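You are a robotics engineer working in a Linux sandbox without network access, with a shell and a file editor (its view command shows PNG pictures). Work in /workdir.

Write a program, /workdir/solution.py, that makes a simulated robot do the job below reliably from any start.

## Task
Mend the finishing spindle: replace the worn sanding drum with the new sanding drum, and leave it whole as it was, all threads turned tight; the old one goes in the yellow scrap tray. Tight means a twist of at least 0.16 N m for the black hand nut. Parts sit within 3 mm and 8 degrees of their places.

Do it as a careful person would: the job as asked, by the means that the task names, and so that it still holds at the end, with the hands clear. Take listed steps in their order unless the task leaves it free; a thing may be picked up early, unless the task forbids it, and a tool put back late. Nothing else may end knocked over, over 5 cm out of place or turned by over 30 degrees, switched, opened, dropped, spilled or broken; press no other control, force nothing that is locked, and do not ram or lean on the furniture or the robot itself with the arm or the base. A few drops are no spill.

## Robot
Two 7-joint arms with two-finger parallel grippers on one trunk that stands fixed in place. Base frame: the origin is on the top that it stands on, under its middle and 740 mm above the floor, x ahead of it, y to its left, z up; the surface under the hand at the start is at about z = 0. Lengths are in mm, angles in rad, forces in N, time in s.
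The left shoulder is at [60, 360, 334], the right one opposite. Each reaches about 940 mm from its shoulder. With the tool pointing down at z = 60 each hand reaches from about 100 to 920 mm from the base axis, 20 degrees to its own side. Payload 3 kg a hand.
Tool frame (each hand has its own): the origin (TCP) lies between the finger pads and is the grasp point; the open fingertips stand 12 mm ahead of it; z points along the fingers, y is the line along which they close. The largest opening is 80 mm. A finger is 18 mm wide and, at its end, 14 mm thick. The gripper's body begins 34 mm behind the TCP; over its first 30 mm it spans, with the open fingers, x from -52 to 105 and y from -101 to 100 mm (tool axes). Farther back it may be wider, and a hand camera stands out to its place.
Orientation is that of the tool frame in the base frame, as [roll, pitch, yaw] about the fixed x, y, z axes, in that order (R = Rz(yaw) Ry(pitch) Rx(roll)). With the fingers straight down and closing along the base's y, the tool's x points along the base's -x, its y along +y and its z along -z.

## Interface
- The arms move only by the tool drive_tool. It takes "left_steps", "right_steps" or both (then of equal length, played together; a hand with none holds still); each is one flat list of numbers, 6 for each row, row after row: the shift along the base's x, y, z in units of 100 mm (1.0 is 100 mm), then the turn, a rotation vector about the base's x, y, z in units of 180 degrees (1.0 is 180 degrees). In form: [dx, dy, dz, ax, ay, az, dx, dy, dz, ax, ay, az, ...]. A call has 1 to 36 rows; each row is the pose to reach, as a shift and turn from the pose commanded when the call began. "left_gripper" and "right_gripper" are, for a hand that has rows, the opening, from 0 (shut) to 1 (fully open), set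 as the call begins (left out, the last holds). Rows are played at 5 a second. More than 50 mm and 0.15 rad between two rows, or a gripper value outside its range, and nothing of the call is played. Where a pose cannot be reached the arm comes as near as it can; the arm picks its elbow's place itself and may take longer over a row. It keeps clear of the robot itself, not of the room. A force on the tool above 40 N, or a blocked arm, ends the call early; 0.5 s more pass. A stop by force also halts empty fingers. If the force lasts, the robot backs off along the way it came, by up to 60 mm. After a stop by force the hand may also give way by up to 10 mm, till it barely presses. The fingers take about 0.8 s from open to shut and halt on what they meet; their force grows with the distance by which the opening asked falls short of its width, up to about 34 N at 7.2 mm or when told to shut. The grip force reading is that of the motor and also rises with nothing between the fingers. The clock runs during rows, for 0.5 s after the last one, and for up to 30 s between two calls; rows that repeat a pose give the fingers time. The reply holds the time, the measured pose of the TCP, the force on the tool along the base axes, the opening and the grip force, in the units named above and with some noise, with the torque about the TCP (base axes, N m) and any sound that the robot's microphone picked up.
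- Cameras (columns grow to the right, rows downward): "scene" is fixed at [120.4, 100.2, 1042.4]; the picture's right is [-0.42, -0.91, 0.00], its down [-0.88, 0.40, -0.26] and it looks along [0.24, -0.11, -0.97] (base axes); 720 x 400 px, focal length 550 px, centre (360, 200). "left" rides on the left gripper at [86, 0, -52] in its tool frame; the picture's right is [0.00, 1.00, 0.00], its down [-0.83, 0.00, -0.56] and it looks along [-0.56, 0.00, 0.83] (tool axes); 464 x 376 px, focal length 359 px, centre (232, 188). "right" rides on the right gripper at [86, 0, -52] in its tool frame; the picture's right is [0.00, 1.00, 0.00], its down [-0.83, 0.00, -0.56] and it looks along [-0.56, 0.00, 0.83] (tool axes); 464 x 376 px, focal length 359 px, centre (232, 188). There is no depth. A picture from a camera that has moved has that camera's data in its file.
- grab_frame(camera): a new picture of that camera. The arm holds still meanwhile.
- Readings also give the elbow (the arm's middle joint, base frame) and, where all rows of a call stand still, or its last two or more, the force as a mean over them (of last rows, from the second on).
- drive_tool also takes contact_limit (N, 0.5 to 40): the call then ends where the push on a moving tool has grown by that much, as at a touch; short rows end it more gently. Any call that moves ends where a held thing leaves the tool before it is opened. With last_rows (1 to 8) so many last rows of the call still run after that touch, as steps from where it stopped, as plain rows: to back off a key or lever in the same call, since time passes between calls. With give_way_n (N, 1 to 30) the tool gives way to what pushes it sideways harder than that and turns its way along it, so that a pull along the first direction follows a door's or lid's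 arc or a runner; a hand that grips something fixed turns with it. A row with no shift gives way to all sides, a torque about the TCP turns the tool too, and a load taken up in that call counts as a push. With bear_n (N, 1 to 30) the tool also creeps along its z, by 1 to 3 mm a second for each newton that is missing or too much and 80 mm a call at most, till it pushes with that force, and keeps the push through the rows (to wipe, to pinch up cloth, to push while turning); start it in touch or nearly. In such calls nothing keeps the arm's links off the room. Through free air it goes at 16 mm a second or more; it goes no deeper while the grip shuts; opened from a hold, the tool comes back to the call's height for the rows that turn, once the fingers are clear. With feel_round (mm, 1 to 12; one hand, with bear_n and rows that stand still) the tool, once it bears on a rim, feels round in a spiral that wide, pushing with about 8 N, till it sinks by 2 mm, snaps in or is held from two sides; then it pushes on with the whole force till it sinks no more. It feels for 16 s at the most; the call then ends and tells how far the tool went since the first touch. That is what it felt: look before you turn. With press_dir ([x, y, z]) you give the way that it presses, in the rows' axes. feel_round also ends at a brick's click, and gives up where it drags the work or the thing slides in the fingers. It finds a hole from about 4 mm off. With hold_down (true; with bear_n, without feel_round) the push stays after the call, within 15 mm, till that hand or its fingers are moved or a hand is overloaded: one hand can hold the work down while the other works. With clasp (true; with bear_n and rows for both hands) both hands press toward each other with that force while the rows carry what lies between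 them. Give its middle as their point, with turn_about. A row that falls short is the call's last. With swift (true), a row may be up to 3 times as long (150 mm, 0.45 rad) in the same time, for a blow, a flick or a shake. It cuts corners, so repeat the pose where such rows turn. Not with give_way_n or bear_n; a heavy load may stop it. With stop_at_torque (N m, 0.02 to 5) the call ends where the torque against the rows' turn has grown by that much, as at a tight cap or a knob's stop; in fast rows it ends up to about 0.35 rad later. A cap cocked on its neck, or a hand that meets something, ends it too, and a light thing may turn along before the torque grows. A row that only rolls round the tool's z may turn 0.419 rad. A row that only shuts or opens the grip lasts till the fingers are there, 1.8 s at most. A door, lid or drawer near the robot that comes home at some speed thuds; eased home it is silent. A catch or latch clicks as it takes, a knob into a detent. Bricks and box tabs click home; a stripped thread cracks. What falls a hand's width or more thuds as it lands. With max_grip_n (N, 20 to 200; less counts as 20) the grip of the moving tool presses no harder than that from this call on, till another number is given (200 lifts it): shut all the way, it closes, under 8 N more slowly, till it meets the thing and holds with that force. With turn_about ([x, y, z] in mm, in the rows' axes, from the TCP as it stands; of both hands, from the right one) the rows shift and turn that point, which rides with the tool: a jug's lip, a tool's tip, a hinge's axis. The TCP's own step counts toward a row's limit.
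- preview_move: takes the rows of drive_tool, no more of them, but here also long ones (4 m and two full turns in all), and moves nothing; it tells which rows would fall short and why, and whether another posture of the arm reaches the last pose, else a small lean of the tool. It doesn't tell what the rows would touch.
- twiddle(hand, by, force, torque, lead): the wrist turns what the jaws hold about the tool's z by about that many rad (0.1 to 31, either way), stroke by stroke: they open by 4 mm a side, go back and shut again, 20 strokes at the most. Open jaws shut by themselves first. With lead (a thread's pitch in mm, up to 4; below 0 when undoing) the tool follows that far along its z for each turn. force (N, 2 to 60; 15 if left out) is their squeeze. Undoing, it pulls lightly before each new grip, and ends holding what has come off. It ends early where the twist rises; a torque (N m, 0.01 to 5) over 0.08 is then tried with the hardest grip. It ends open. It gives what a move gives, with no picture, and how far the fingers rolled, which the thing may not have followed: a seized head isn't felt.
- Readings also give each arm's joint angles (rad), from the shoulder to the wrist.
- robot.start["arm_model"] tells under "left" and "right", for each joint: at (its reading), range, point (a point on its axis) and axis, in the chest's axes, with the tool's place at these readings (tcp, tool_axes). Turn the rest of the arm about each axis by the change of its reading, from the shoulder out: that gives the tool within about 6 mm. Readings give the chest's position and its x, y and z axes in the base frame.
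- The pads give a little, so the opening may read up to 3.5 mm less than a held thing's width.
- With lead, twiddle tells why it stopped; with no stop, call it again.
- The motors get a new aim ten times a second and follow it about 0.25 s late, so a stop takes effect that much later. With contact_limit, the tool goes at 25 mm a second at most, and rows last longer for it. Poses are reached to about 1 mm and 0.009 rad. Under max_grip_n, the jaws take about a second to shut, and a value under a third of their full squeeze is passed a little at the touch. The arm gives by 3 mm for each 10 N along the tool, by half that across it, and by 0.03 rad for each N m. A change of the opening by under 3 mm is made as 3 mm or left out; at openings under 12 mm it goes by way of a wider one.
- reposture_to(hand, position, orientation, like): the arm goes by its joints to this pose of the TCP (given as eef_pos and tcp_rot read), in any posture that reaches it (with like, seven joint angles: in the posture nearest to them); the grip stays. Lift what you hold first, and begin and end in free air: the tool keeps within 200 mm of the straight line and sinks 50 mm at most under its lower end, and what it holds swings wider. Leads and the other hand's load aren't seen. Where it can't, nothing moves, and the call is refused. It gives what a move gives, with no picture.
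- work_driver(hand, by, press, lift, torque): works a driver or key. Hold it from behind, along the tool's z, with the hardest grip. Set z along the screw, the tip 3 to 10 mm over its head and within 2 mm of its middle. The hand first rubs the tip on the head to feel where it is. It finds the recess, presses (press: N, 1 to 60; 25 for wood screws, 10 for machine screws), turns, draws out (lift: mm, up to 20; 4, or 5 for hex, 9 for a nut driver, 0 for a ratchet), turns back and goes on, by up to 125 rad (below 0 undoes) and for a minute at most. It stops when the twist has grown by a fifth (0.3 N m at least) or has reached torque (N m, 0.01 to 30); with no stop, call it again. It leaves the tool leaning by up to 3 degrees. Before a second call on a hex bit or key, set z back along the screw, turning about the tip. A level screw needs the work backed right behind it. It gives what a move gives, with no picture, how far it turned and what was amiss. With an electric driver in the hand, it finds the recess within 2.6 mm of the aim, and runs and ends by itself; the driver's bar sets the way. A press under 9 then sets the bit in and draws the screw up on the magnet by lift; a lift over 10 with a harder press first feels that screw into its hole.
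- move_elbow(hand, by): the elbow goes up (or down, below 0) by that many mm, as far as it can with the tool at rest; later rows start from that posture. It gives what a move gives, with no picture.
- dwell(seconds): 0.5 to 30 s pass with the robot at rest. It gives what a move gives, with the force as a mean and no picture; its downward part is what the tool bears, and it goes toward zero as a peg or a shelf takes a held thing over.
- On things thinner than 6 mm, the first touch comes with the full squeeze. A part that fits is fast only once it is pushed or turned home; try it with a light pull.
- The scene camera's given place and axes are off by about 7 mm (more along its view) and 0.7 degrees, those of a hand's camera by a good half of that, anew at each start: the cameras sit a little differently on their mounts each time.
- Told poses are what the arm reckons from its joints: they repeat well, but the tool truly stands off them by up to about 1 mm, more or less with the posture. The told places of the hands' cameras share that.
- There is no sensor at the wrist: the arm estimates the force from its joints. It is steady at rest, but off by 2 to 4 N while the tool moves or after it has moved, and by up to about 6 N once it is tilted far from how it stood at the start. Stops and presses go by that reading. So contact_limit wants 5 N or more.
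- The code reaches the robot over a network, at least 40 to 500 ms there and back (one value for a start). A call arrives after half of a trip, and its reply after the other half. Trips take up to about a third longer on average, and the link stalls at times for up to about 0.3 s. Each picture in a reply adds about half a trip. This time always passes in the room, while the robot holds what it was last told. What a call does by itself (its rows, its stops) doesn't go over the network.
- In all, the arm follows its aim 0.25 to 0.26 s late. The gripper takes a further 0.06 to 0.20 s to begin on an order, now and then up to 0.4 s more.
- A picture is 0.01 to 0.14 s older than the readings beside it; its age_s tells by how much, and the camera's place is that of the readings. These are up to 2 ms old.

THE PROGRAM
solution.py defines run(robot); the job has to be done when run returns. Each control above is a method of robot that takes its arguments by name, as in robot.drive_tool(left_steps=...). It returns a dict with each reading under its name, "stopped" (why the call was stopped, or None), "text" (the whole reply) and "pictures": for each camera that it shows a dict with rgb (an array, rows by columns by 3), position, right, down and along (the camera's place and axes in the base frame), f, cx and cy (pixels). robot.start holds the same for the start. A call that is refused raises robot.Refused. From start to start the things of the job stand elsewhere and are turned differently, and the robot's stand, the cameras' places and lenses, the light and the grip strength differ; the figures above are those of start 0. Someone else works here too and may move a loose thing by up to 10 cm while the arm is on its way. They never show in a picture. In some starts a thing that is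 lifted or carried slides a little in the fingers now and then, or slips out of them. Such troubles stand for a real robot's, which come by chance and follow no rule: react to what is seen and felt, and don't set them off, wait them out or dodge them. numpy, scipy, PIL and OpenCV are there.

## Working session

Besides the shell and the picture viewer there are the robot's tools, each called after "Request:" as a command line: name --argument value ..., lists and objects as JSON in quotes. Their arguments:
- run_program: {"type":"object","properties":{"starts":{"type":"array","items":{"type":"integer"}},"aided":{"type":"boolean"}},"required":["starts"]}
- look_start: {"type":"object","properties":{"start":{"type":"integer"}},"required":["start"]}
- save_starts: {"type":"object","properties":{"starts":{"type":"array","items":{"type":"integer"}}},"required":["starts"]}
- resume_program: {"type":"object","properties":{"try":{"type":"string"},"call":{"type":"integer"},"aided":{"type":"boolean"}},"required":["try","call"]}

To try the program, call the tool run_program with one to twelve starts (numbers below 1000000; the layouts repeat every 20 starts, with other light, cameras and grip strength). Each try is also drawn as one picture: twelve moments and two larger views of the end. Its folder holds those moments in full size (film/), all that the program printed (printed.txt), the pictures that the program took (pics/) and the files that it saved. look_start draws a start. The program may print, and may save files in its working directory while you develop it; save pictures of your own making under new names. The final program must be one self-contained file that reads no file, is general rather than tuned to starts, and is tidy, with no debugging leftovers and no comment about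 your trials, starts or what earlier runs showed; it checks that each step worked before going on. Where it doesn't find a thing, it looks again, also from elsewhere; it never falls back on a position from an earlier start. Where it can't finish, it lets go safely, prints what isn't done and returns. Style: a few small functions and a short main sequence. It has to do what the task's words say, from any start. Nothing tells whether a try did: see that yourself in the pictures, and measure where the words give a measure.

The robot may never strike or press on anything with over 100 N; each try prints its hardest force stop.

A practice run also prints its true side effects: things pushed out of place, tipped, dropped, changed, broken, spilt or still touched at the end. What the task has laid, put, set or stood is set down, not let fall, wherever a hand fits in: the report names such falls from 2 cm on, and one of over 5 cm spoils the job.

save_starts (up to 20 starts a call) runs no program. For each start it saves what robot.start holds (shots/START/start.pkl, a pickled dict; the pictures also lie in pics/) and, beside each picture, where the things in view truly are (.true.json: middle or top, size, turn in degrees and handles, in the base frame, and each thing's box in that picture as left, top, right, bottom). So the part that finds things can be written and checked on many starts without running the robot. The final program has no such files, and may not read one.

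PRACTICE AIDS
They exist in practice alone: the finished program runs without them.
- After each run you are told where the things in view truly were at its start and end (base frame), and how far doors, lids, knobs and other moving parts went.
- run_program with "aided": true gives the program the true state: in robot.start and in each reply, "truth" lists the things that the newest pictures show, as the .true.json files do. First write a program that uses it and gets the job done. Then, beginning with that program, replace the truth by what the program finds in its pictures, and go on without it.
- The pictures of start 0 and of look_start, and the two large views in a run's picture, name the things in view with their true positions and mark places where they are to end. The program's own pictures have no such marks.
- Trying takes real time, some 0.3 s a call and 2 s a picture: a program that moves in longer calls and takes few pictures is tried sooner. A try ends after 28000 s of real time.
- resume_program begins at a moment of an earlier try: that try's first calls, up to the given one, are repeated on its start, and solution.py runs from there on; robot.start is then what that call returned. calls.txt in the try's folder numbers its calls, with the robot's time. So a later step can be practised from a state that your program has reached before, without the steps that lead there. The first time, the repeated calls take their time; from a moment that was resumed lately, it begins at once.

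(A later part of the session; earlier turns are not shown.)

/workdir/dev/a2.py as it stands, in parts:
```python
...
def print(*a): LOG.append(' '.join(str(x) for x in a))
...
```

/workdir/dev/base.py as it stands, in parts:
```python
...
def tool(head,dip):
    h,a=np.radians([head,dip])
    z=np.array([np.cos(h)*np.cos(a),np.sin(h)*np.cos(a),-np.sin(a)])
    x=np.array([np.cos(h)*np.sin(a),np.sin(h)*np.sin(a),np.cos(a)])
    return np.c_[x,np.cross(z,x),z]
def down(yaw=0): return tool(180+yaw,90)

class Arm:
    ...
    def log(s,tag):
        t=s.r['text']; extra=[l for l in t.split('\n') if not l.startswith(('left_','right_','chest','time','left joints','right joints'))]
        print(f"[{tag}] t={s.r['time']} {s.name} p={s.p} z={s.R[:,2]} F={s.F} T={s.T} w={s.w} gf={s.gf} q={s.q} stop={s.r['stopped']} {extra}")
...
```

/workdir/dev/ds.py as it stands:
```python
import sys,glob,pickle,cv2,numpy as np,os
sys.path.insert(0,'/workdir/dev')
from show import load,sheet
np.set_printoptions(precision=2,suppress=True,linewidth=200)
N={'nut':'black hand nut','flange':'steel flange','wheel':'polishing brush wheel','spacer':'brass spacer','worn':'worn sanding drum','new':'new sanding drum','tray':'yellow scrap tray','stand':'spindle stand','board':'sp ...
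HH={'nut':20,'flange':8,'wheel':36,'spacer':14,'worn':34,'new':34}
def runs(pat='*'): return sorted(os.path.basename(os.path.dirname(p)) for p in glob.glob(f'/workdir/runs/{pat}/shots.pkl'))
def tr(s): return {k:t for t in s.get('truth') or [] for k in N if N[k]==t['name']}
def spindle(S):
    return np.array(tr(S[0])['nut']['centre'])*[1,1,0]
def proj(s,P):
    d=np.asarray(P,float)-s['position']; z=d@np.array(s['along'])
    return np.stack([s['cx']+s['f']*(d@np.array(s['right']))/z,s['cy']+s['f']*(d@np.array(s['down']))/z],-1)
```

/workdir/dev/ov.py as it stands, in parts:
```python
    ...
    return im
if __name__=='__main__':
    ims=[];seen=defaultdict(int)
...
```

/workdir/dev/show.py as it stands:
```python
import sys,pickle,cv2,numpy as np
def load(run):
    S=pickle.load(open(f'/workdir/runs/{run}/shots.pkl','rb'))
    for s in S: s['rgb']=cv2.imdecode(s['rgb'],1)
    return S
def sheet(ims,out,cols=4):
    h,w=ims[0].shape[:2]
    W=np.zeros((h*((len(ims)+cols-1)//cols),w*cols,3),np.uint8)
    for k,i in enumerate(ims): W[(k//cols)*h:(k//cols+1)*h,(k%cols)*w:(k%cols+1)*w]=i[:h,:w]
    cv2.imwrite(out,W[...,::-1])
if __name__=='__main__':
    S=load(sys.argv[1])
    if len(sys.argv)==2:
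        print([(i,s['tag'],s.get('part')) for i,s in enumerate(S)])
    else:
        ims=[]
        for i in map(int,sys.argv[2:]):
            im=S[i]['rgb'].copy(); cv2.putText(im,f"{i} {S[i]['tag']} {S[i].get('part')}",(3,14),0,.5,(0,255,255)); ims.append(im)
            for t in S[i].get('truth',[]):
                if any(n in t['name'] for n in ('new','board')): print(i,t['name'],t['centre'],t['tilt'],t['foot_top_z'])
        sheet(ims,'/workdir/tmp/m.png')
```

View /workdir/start0/pics/000_scene.png

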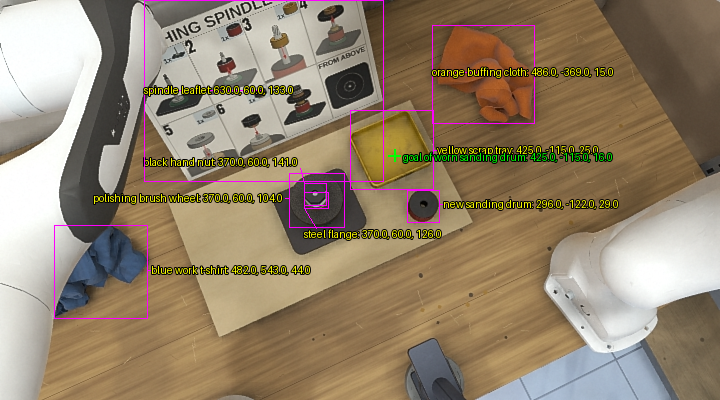

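```bash
cd /workdir; python dev/show.py 021_start2; python dev/show.py 021_start2 0 1 2 5 7 10 15 26 27 28 30 31 > /dev/null
```

```text
[(0, 'survey', None), (1, 'survey2', None), (2, 'cal', None), (3, 'cal', None), (4, 'cal', None), (5, 'hover', 'nut'), (6, 'gripped', 'nut'), (7, 'lifted', 'nut'), (8, 'before put', 'nut'), (9, 'put', 'nut'), (10, 'hover', 'flange'), (11, 'gripped', 'flange'), (12, 'lifted', 'flange'), (13, 'before put', 'flange'), (14, 'put', 'flange'), (15, 'hover', 'wheel'), (16, 'gripped', 'wheel'), (17, 'lifted', 'wheel'), (18, 'before put', 'wheel'), (19, 'put', 'wheel'), (20, 'mid', None), (21, 'cal', None), (22, 'cal', None), (23, 'cal', None), (24, 'cal', None), (25, 'hover', 'spacer'), (26, 'gripped', 'spacer'), (27, 'lifted', 'spacer'), (28, 'before put', 'spacer'), (29, 'put', 'spacer'), (30, 'hover', 'worn'), (31, 'gripped', 'worn'), (32, 'lifted', 'worn'), (33, 'before put', 'worn'), (34, 'put', 'worn'), (35, 'hover', 'worn'), (36, 'gripped', 'worn'), (37, 'lifted', 'worn'), (38, 'tray', 'tray'), (39, 'before put', 'worn'), (40, 'put', 'worn'), (41, 'hover', 'new'), (42, 'gripped', 'new'), (43, 'lifted', 'new'), (44, 'before put', 'new'), (45, 'put', 'new'), (46, 'hover', 'new'), (47, 'gripped', 'new'), (48, 'lifted', 'new'), (49, 'above', 'new'), (50, 'seated', 'new'), (51, 'on', 'new'), (52, 'hover', 'spacer'), (53, 'gripped', 'spacer'), (54, 'lifted', 'spacer'), (55, 'above', 'spacer'), (56, 'seated', 'spacer'), (57, 'on', 'spacer'), (58, 'mid', None), (59, 'hover', 'wheel'), (60, 'gripped', 'wheel'), (61, 'lifted', 'wheel'), (62, 'above', 'wheel'), (63, 'seated', 'wheel'), (64, 'on', 'wheel'), (65, 'hover', 'flange'), (66, 'gripped', 'flange'), (67, 'lifted', 'flange'), (68, 'above', 'flange'), (69, 'seated', 'flange'), (70, 'on', 'flange'),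 (71, 'hover', 'nut'), (72, 'gripped', 'nut'), (73, 'lifted', 'nut'), (74, 'above', 'nut'), (75, 'seated', 'nut'), (76, 'on', 'nut'), (77, 'end', None)]
```

View /workdir/tmp/m.png

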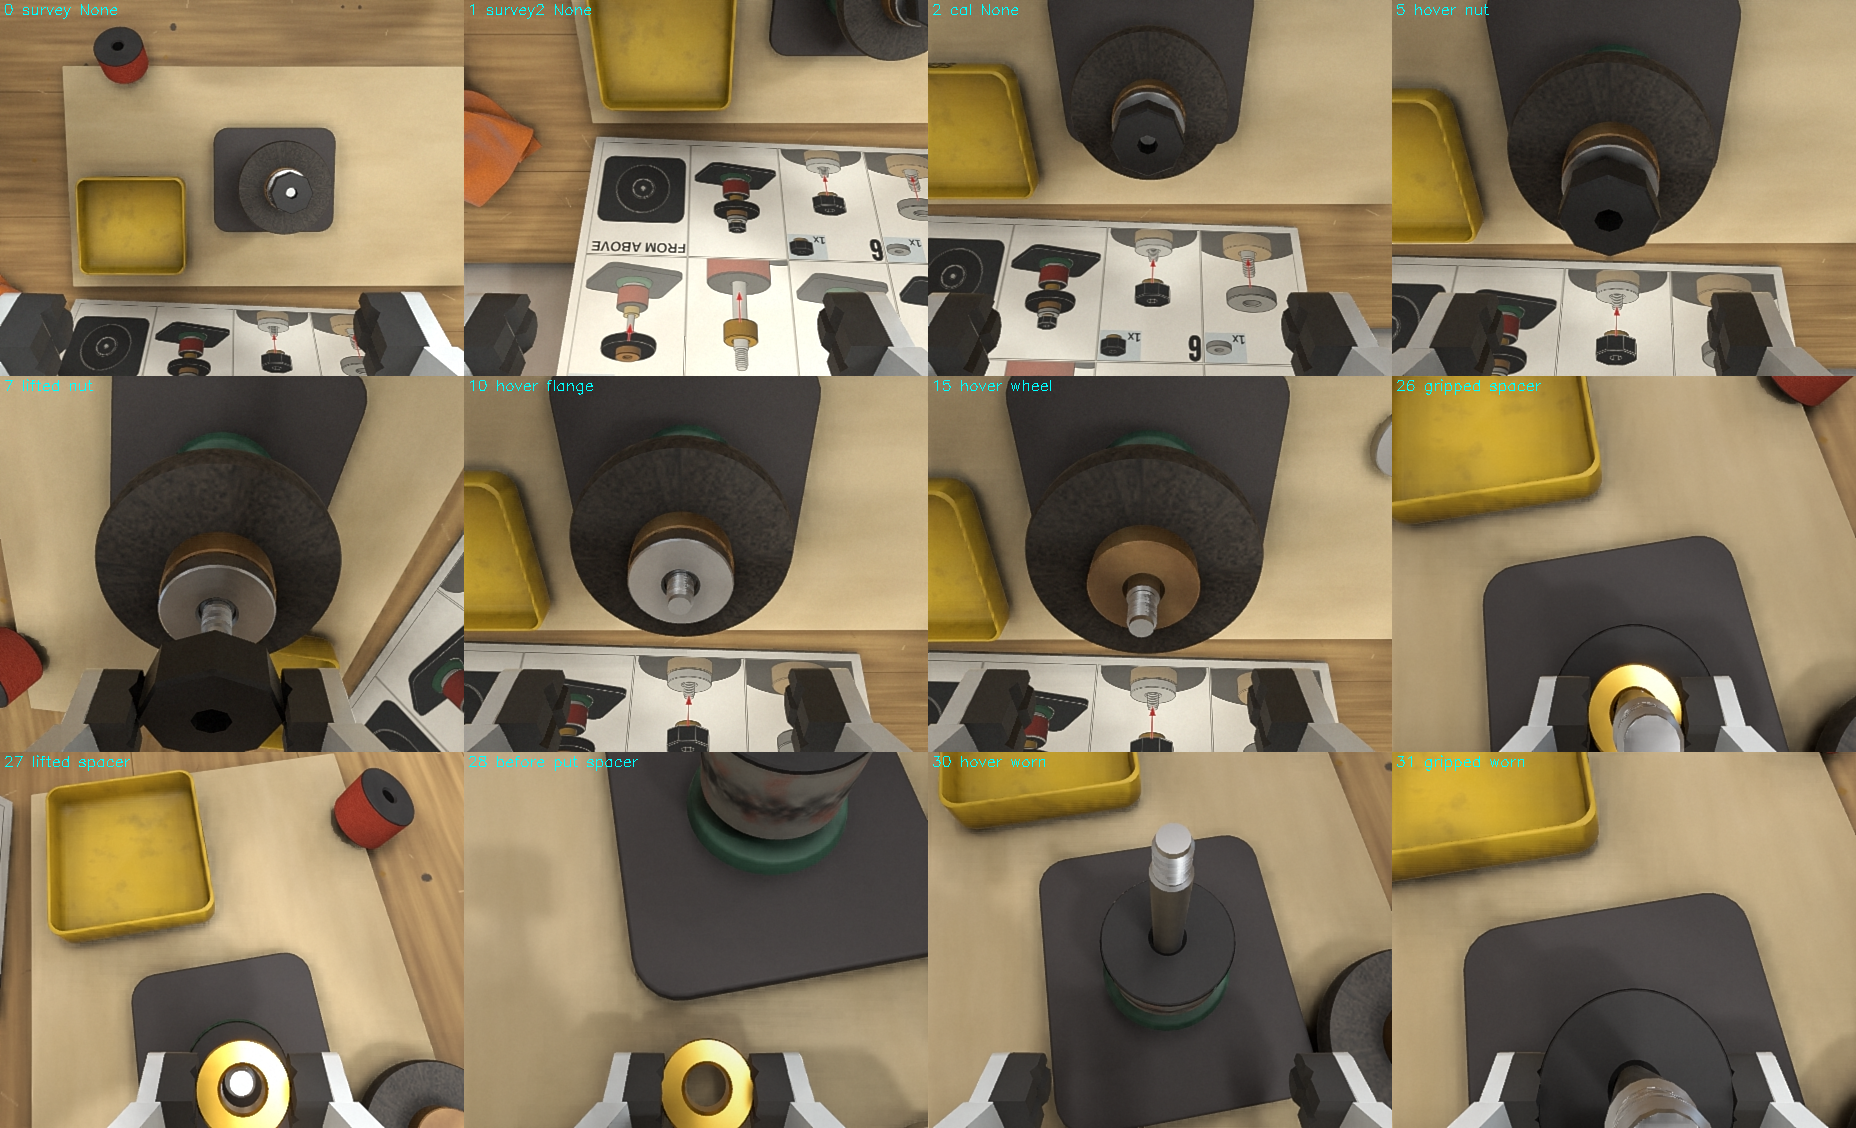

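```bash
cd /workdir; cat > dev/sol.py <<'EOF'
"""Mend the finishing spindle: swap the worn sanding drum for the new one.

The right hand works from above on the nut, flange and wheel; the left hand reaches in from the
side for the spacer and the drums. Every thing is found by fitting its outline to a picture from
the hand's camera. Lengths are in mm; the place of a thing is its foot, the middle of its underside.
"""
from contextlib import suppress
from dataclasses import dataclass

import cv2
import numpy as np
from scipy.spatial.transform import Rotation


@dataclass(frozen=True)
class Thing:
    name: str
    colour: str            # of its top face
    radius: float          # of that face, over the corners if it has any
    wall: tuple            # heights above the foot of the lower and upper edge of that face's wall
    bore: float = 0
    corners: int = 0
    brim: float = 0        # radius of a wider body below
    seat: float = 0        # height of the foot on the spindle
    top_grip: float = 0    # height of the TCP above the foot in a grip from above
    side_grip: float = 0   # the same from the side, for what sits too deep on the shaft for that
    rest: tuple = (0, 0)   # where it waits on the board, from the spindle


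NUT = Thing("hand nut", "dark", 18.8, (5, 20), 5, corners=8, seat=131, top_grip=19, rest=(-25, 234))
FLANGE = Thing("flange", "steel", 19.9, (0, 8), 6.4, seat=122, top_grip=13.5, rest=(-25, 160))
WHEEL = Thing("brush wheel", "wood", 21, (26, 36), 6.2, brim=47.5, seat=86, top_grip=39, rest=(-118, 220))
SPACER = Thing("spacer", "yellow", 13.7, (0, 14), 7, seat=72, top_grip=14, side_grip=16.5, rest=(45, 105))
WORN = Thing("worn drum", "dark", 27.5, (0, 34), 6.2, seat=38, top_grip=30, side_grip=28, rest=(45, 180))
NEW = Thing("new drum", "dark", 27.5, (0, 34), 6.2, seat=38, top_grip=30, side_grip=28, rest=(45, 180))
TIP = Thing("shaft's tip", "steel", 4.1, (0, 1), seat=141, top_grip=15, side_grip=15)
TRAY = Thing("scrap tray", "yellow", 88, (0, 26), corners=4, top_grip=130)
STAND = Thing("spindle stand", "dark", 99, (0, 8), corners=4)

BOARD_Z, BOARD_HALF = 12, (140, 260)
PLATE_Z, PLATE_HALF = 20, (65, 75)
THREAD_Z, PITCH = 140, 1.5                # where the nut meets its thread; the thread's pitch
TIGHT, LOOSEN = 0.3, 0.9                  # N m
CRUISE_Z = 200                            # at this height of the TCP any load clears the spindle
ROBOT_POSTS = [(15, 0, 60, 999), (60, 360, 100, 999), (60, -360, 100, 999)]   # x, y, radius, top
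GAP_Y = 170                               # midway between the mast and the left arm's base
LOOKOUT = np.array([380.0, 50.0, 380.0])
TRIES = 7

# Tests on log brightness, log red/green and log green/blue, all taken relative to the board.
COLOURS = {
    "dark": lambda light, red, yellow: (light < -0.5) & (yellow < -0.06) & (red < 0.15),
    "steel": lambda light, red, yellow: (light > -0.6) & (yellow < -0.1),
    "yellow": lambda light, red, yellow: (yellow > 0.25) | (light > 0.2),
    "wood": lambda light, red, yellow: (red > 0.06) & (red < 0.4) & (yellow > 0.04),
}


class Setback(Exception):
    """A step went wrong in a way that another try can mend."""


class Failure(Exception):
    """The job cannot go on."""


# ---------------------------------------------------------------- geometry

def pointing(heading, dip):
    """Tool axes with the fingers along a heading, dipped below level (degrees), camera on top."""
    return Rotation.from_euler("yz", [90 + dip, heading], degrees=True).as_matrix() * [-1, -1, 1]


def downward(yaw=0.0):
    return pointing(180 + yaw, 90)


UP = np.array([0.0, 0.0, 1.0])
OVERVIEW = pointing(180, 62)
SIDEWAYS = pointing(-100, 38)
BACK = np.array([np.cos(np.radians(80)), np.sin(np.radians(80)), 0.0])


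def span(reach, step):
    return np.arange(-reach, reach + step / 2, step)


def grid(*axes):
    return np.stack(np.meshgrid(*axes, indexing="ij"), -1).reshape(-1, len(axes))


def patch(reach, step):
    return grid(span(reach, step), span(reach, step), [0])


def spokes(count, first=0.0):
    angles = first + np.arange(count) * 2 * np.pi / count
    return np.c_[np.cos(angles), np.sin(angles), np.zeros(count)]


def apart(a, b):
    """Distance as seen from above."""
    return np.linalg.norm(a[..., :2] - b[..., :2], axis=-1)


def at_height(place, z):
    return np.array([place[0], place[1], z])


def grasp(thing, sideways):
    """From a thing's foot to the TCP that holds it."""
    return thing.side_grip * UP + 3 * BACK if sideways else thing.top_grip * UP


def hover(thing, sideways):
    """From a thing's foot to the TCP that has it in the middle of the picture."""
    return grasp(thing, sideways) + (35 * UP + 50 * BACK if sideways else 50 * UP)


def opening_for(thing):
    return float(np.clip(2 * thing.radius + 20, 48, 76))


def gripper_points(opening):
    """Points on the leading faces of the fingers, body and camera, in the tool frame."""
    half = opening / 2
    return np.vstack([grid([-9, 9], [-half - 14, -half, half, half + 14], [12]),
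                      grid([-9, 9], [-half - 30, half + 30], [-18]),
                      grid([-22, 22], span(100, 10), [-34]),
                      grid([-52, 60, 84, 108], [-15, 0, 15], [-40])])


# ---------------------------------------------------------------- seeing

def log_colours(rgb):
    r, g, b = cv2.split(np.log(cv2.GaussianBlur(np.float32(rgb), (0, 0), 0.9) + 6))
    return np.dstack([(r + g + b) / 3, r - g, g - b])


def board_colour(rgb):
    """The board is the brightest large surface in the near half of an overview."""
    colours = log_colours(rgb[:len(rgb) // 2]).reshape(-1, 3)
    return np.median(colours[colours[:, 0] > np.percentile(colours[:, 0], 65)], axis=0)


@dataclass
class View:
    """A picture in log colours, with the place and axes of its camera."""
    image: np.ndarray
    focal: float
    centre: np.ndarray
    place: np.ndarray
    axes: np.ndarray

    def pixels(self, points):
        seen = (points - self.place) @ self.axes.T
        return np.float32(self.centre + self.focal * seen[..., :2] / np.maximum(seen[..., 2:], 1))

    def colours(self, points):
        return cv2.remap(self.image, self.pixels(points), None, cv2.INTER_LINEAR, borderValue=(np.nan,) * 3)

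    def change(self, points, across):
        return np.nan_to_num(self.colours(points + across) - self.colours(points - across))

    def contrast(self, points, across):
        return np.linalg.norm(self.change(points, across) * [1, 1.5, 1.5], axis=-1)


def fit_mount(view, opening):
    """The camera's true place and axes in the tool frame, from the edges of the dark finger pads."""
    points, outward = [], []
    for side in (-1, 1):
        for along in np.linspace(0, 1, 8):
            points += [[9.5, side * (opening / 2 + 3.5 + 4.5 * along), 8.3],
                       [9.5, side * (opening / 2 + 9), 10.5 * along - 4.2]]
            outward += [[0, 0, 1.5], [0, side, 0]]
    middle = np.mean(points, axis=0)
    swept = np.radians(np.cross(view.axes[2], points - middle))
    error = np.zeros(4)
    for reach, step, roll, gap in ((12, 1, 0, 0.9), (1.6, 0.4, 1.6, 0.5), (0.4, 0.1, 0.4, 0.35)):
        errors = error + grid(*[span(reach, step)] * 3, span(roll, 2 * step))
        edges = points - errors[:, None, :3] - errors[:, None, 3:] * swept
        rises = view.change(edges, gap * np.array(outward))[..., 0]
        best = np.tanh(2 * gap * rises).mean(1).argmax()
        error = errors[best]
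    if (rises[best] > 0.15).mean() < 0.75:
        return None
    roll = Rotation.from_rotvec(np.radians(error[3]) * view.axes[2])
    return middle + roll.apply(view.place + error[:3] - middle), roll.apply(view.axes)


def outlines(thing):
    """The rim of a thing's top face and its outward normals, for each way it may be turned."""
    rays = spokes(32, np.pi / 32)
    if not thing.corners:
        yield thing.radius * rays, rays
        return
    half = np.pi / thing.corners
    for turn in np.arange(0, 2 * half, np.radians(5)):
        rays = spokes(32, turn + np.pi / 32)
        normals = spokes(thing.corners, turn + half).repeat(32 // thing.corners, axis=0)
        yield thing.radius * np.cos(half) * rays / (rays * normals).sum(1, keepdims=True), normals


def silhouette(view, thing, feet, rim, normals):
    points = feet[:, None] + rim
    wall_shows = ((view.place - points) * normals).sum(-1, keepdims=True) > 0
    return points + np.where(wall_shows, *thing.wall) * UP


def likeness(view, thing, feet, rim, normals):
    """From 0 to 1 for each foot: the face has the right colour and the silhouette stands out."""
    face = feet[:, None] + rim * np.resize([0.65, 0.8], (32, 1)) + thing.wall[1] * UP
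    coloured = COLOURS[thing.colour](*np.moveaxis(view.colours(face), -1, 0))
    edges = view.contrast(silhouette(view, thing, feet, rim, normals), (1 + thing.radius / 8) * normals)
    return coloured.mean(1) * np.tanh(5 * edges).mean(1)


def sharpness(view, thing, feet, rim, normals):
    """For each foot, how exactly rim, silhouette and bore lie on edges of the picture."""
    tops = feet[:, None] + thing.wall[1] * UP
    across = 1.5 * np.linalg.norm(tops[0] - view.place) / view.focal * normals
    edges = [tops + rim, silhouette(view, thing, feet, rim, normals)]
    if thing.bore:
        edges.append(tops + rim * thing.bore / thing.radius)
    return sum(np.sqrt(view.contrast(edge, across) + 0.05).mean(1) for edge in edges)


def best_foot(rate, view, thing, feet):
    scores = np.max([rate(view, thing, feet, *outline) for outline in outlines(thing)], axis=0)
    return feet[scores.argmax()], scores.max()


def locate(view, thing, feet, least):
    """The thing's exact foot if it shows at one of these feet, else None."""
    foot, score = best_foot(likeness, view, thing, feet)
    if score < least:
        return None
    for reach, step in ((4, 0.5), (0.6, 0.1)):
        foot, _ = best_foot(sharpness, view, thing, foot + patch(reach, step))
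    return foot
EOF
cat > dev/ev4.py <<'EOF'
import sys; sys.path.insert(0,'/workdir/dev')
from ds import *
import sol
from sol import *
from collections import defaultdict
import base
assert np.allclose(base.tool(-100,38),SIDEWAYS) and np.allclose(base.down(20),downward(20))
MP=np.array([86.,0,-52]); MA=np.array([[0,1,0],[-.827,0,-.5623],[-.5623,0,.827]])
TH={'nut':NUT,'flange':FLANGE,'wheel':WHEEL,'spacer':SPACER,'worn':WORN,'new':NEW,'tip':TIP,'tray':TRAY,'stand':STAND}
def V(s,rgb,pl,ax,t=0): return View(np.float32(log_colours(rgb)-t),s['f'],np.array([s['cx'],s['cy']])-.5,pl,ax)
def cal(S,arm):
    L=[s for s in S if s['arm']==arm and s['tag'] in('survey','survey2','cal') and s['w']>79][:3]
    return fit_mount(V(L[0],np.max([s['rgb'] for s in L],0),MP,MA),L[0]['w'])
def mk(s,c,t):
    v=V(s,s['rgb'],s['p']+s['R']@c[0],c[1]@s['R'].T,t)
    (u0,v0),(u1,v1)=v.pixels(s['p']+np.array([[9.5,-s['w']/2+2.5,10],[9.5,s['w']/2-2.5,10]])@s['R'].T).astype(int)
    v.image[v0:,:max(u0,0)]=v.image[v1:,u1:]=np.nan
    return v
def tint(S,arm,c,Sp):
    s=[s for s in S if s['arm']==arm and s['tag'] in('survey','cal')][0]
    g=np.array([[x,y,12] for x in range(-130,131,10) for y in range(-250,251,10) if abs(x)>85 or y>100])+Sp
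    return np.nanmedian(mk(s,c,0).colours(g[None])[0],0)
RUNS=[r for r in runs() if '013'<r[:3]<'022']
_c={}
def get(r):
    if r not in _c: _c[r]=load(r)
    return _c[r]
def cases():
    for r in RUNS:
        S=get(r); Sp=spindle(S)
        for arm in('right','left'):
            c=cal(S,arm); t=tint(S,arm,c,Sp); n=0
            for s in S:
                if s['arm']!=arm: continue
                T=tr(s); k=s['part']; side='side' if s['R'][2,2]>-.9 else 'top'
                if s['tag'] in('hover','on') and k in T and T[k]['tilt']<3 and np.linalg.norm((T[k]['centre']-s['p'])[:2])<70:
                    f=np.array(T[k]['centre'])-UP*HH[k]/2; on=f[2]>30
                    yield (arm,k,side,'shaft' if on else 'board'),r,s,mk(s,c,t),k,f
                if s['tag']=='cal':
                    n+=1
                    if n==4: yield (arm,'tip',side,f'cal{n}'),r,s,mk(s,c,t),'tip',Sp+UP*141
if __name__=='__main__':
    rng=np.random.default_rng(0); D=defaultdict(list)
    for key,r,s,v,k,f in cases():
        feet=f+np.r_[rng.uniform(-5,5,2),0]+patch(16,2)
        g,sc=best_foot(likeness,v,TH[k],feet); e=locate(v,TH[k],feet,0)-f
        h=s['R'][:,1]; fw=np.cross(h,UP)
        D[key].append([e@fw,e@h,sc,np.linalg.norm(g-f)])
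    for k,v in sorted(D.items()):
        v=np.array(v); print(f'{str(k):42}',len(v),'mean',v[:,:2].mean(0),'sd',v[:,:2].std(0),'max',np.abs(v[:,:2]).max(0),'like',v[:,2].min().round(2),'coarse',v[:,3].max().round(1))
    for r in RUNS:
        S=get(r); print(r,board_colour(S[0]['rgb']),tint(S,'right',cal(S,'right'),spindle(S)),tint(S,'left',cal(S,'left'),spindle(S)))
EOF
time python dev/ev4.py
```

```text
('left', 'new', 'side', 'board')           9 mean [ 0.96 -0.08] sd [0.61 0.59] max [2.18 1.01] like 0.99 coarse 4.1
('left', 'new', 'side', 'shaft')           9 mean [0.79 0.48] sd [0.54 0.67] max [1.73 1.18] like 0.69 coarse 5.7
('left', 'new', 'top', 'board')            10 mean [-0.35 -0.03] sd [0.75 0.72] max [1.32 1.21] like 1.0 coarse 3.1
('left', 'spacer', 'side', 'board')        9 mean [ 0.72 -0.  ] sd [0.56 0.43] max [1.72 0.67] like 0.97 coarse 3.4
('left', 'spacer', 'side', 'shaft')        20 mean [ 0.66 -0.07] sd [0.43 0.51] max [1.48 1.23] like 0.87 coarse 5.0
('left', 'tip', 'side', 'cal4')            11 mean [-0.1   0.05] sd [0.48 0.52] max [1.3 1.2] like 0.93 coarse 1.9
('left', 'worn', 'side', 'shaft')          11 mean [ 0.98 -0.02] sd [0.8  0.59] max [2.36 1.25] like 0.7 coarse 5.7
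('left', 'worn', 'top', 'board')           11 mean [-0.52 -0.07] sd [0.86 0.33] max [2.22 0.67] like 1.0 coarse 5.1
('right', 'flange', 'top', 'board')        9 mean [-0.51 -0.01] sd [0.51 0.39] max [1.   0.67] like 0.96 coarse 3.7
('right', 'flange', 'top', 'shaft')        20 mean [0.05 0.03] sd [0.49 0.42] max [0.92 0.93] like 1.0 coarse 3.9
('right', 'nut', 'top', 'board')           9 mean [-0.13  0.16] sd [0.42 0.5 ] max [0.68 0.99] like 1.0 coarse 2.0
('right', 'nut', 'top', 'shaft')           20 mean [-0.42  0.02] sd [0.34 0.3 ] max [0.87 0.69] like 0.98 coarse 4.2
('right', 'wheel', 'top', 'board')         10 mean [-0.49  0.15] sd [0.58 0.49] max [1.39 1.18] like 1.0 coarse 3.1
('right', 'wheel', 'top', 'shaft')         20 mean [-0.18 -0.02] sd [0.54 0.38] max [1.  0.9] like 0.87 coarse 3.5
014_start1 [5.18 0.11 0.21] [5.1  0.12 0.23] [5.05 0.12 0.24]
014_start14 [5.08 0.08 0.21] [5.05 0.08 0.22] [4.97 0.09 0.23]
014_start15 [5.03 0.05 0.17] [5.02 0.06 0.17] [5.05 0.07 0.2 ]
021_start10 [5.19 0.07 0.22] [5.13 0.08 0.24] [5.09 0.1  0.23]
021_start2 [5.22 0.11 0.25] [5.23 0.11 0.26] [5.15 0.12 0.24]
021_start3 [4.99 0.11 0.22] [4.92 0.11 0.24] [5.04 0.11 0.24]
021_start4 [5.03 0.06 0.22] [5.   0.07 0.23] [4.94 0.12 0.25]
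021_start5 [5.   0.09 0.2 ] [4.97 0.09 0.21] [5.07 0.06 0.19]
021_start6 [4.96 0.12 0.29] [4.94 0.12 0.29] [5.04 0.09 0.26]
021_start7 [5.2  0.11 0.22] [5.14 0.11 0.23] [5.11 0.12 0.26]
021_start8 [5.07 0.09 0.22] [5.06 0.1  0.22] [5.2  0.11 0.24]
real	0m11.975s
user	0m10.800s
sys	0m1.259s
```

```bash
cd /workdir; cat > dev/ev5.py <<'EOF'
import sys; sys.path.insert(0,'/workdir/dev')
from ev4 import *
from dataclasses import replace
C=list(cases())
def trial(dx,dz,show=False):
    D=defaultdict(list); Rr=defaultdict(list)
    for key,r,s,v,k,f in C:
        v=replace(v,place=v.place+s['R']@np.array([dx,0,dz])); fw=np.cross(s['R'][:,1],UP)
        best=None
        for dr in (-.9,-.6,-.3,0,.3,.6,.9):
            th=replace(TH[k],radius=TH[k].radius+dr*(.4 if k=='tip' else 1)); g=f
            for reach,step in((3,.5),(.6,.1)): g,sc=best_foot(sharpness,v,th,g+patch(reach,step))
            if best is None or sc>best[0]: best=sc,th.radius,g
        D[key[1:]].append((best[2]-f)@fw); Rr[key[1:]].append(best[1])
    print(dx,dz,'rms',np.sqrt(np.mean(np.concatenate(list(D.values()))**2)).round(3))
    if show:
        for k in sorted(D): print('   ',k,np.mean(D[k]).round(2),np.std(D[k]).round(2),np.mean(Rr[k]).round(2))
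from multiprocessing import Pool
with Pool(4) as p: p.starmap(trial,[(0,0,True),(-1,1.3,True),(-2,2.5,True),(-1.6,1.3,False),(-.5,1.3,False)])
EOF
nproc; time python dev/ev5.py
```

```text
2
-1.6 1.3 rms 0.952
-2 2.5 rms 0.744
    ('flange', 'top', 'board') -0.46 0.45 19.47
    ('flange', 'top', 'shaft') -0.0 0.47 19.82
    ('new', 'side', 'board') 0.41 0.59 27.17
    ('new', 'side', 'shaft') 0.88 0.73 27.1
    ('new', 'top', 'board') -0.54 0.72 26.9
    ('nut', 'top', 'board') 0.08 0.41 17.9
    ('nut', 'top', 'shaft') -0.22 0.36 17.9
    ('spacer', 'side', 'board') 0.27 0.52 13.37
    ('spacer', 'side', 'shaft') 0.83 0.4 13.55
    ('tip', 'side', 'cal4') 0.79 0.43 4.06
    ('wheel', 'top', 'board') -0.45 0.53 20.82
    ('wheel', 'top', 'shaft') -0.13 0.48 20.79
    ('worn', 'side', 'shaft') 0.88 0.29 27.39
    ('worn', 'top', 'board') -0.75 0.75 27.12
real	0m40.027s
user	1m1.139s
sys	0m1.382s
```

```bash
cd /workdir; sed -i 's/^from multiprocessing.*//; s/^with Pool.*/for a in [(0,0,True),(-1,1.3,True),(.5,0,False)]: trial(*a)/' dev/ev5.py; sed -i 's/"dark", 18.8, (5, 20)/"dark", 18.2, (5, 20)/' dev/sol.py; time python dev/ev5.py
```

```text
0 0 rms 0.735
    ('flange', 'top', 'board') -0.5 0.51 19.97
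    ('flange', 'top', 'shaft') -0.03 0.55 20.26
    ('new', 'side', 'board') 0.93 0.6 27.8
    ('new', 'side', 'shaft') 0.86 0.84 27.5
    ('new', 'top', 'board') -0.36 0.73 27.53
    ('nut', 'top', 'board') 0.16 0.47 18.23
    ('nut', 'top', 'shaft') -0.07 0.39 18.15
    ('spacer', 'side', 'board') 0.75 0.56 13.67
    ('spacer', 'side', 'shaft') 0.62 0.43 13.85
    ('tip', 'side', 'cal4') -0.11 0.47 4.14
    ('wheel', 'top', 'board') -0.46 0.57 21.33
    ('wheel', 'top', 'shaft') -0.12 0.54 21.33
    ('worn', 'side', 'shaft') 0.63 0.33 28.02
    ('worn', 'top', 'board') -0.56 0.8 27.77
-1 1.3 rms 0.741
    ('flange', 'top', 'board') -0.52 0.48 19.67
    ('flange', 'top', 'shaft') -0.04 0.5 19.99
    ('new', 'side', 'board') 0.66 0.59 27.47
    ('new', 'side', 'shaft') 0.89 0.85 27.33
    ('new', 'top', 'board') -0.51 0.73 27.2
    ('nut', 'top', 'board') 0.09 0.42 17.97
    ('nut', 'top', 'shaft') -0.15 0.35 17.88
    ('spacer', 'side', 'board') 0.46 0.53 13.47
    ('spacer', 'side', 'shaft') 0.69 0.42 13.7
    ('tip', 'side', 'cal4') 0.32 0.44 4.1
    ('wheel', 'top', 'board') -0.5 0.55 21.09
    ('wheel', 'top', 'shaft') -0.16 0.52 21.03
    ('worn', 'side', 'shaft') 0.85 0.52 27.55
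    ('worn', 'top', 'board') -0.71 0.76 27.45
0.5 0 rms 0.846
real	0m38.133s
user	0m37.368s
sys	0m0.957s
```

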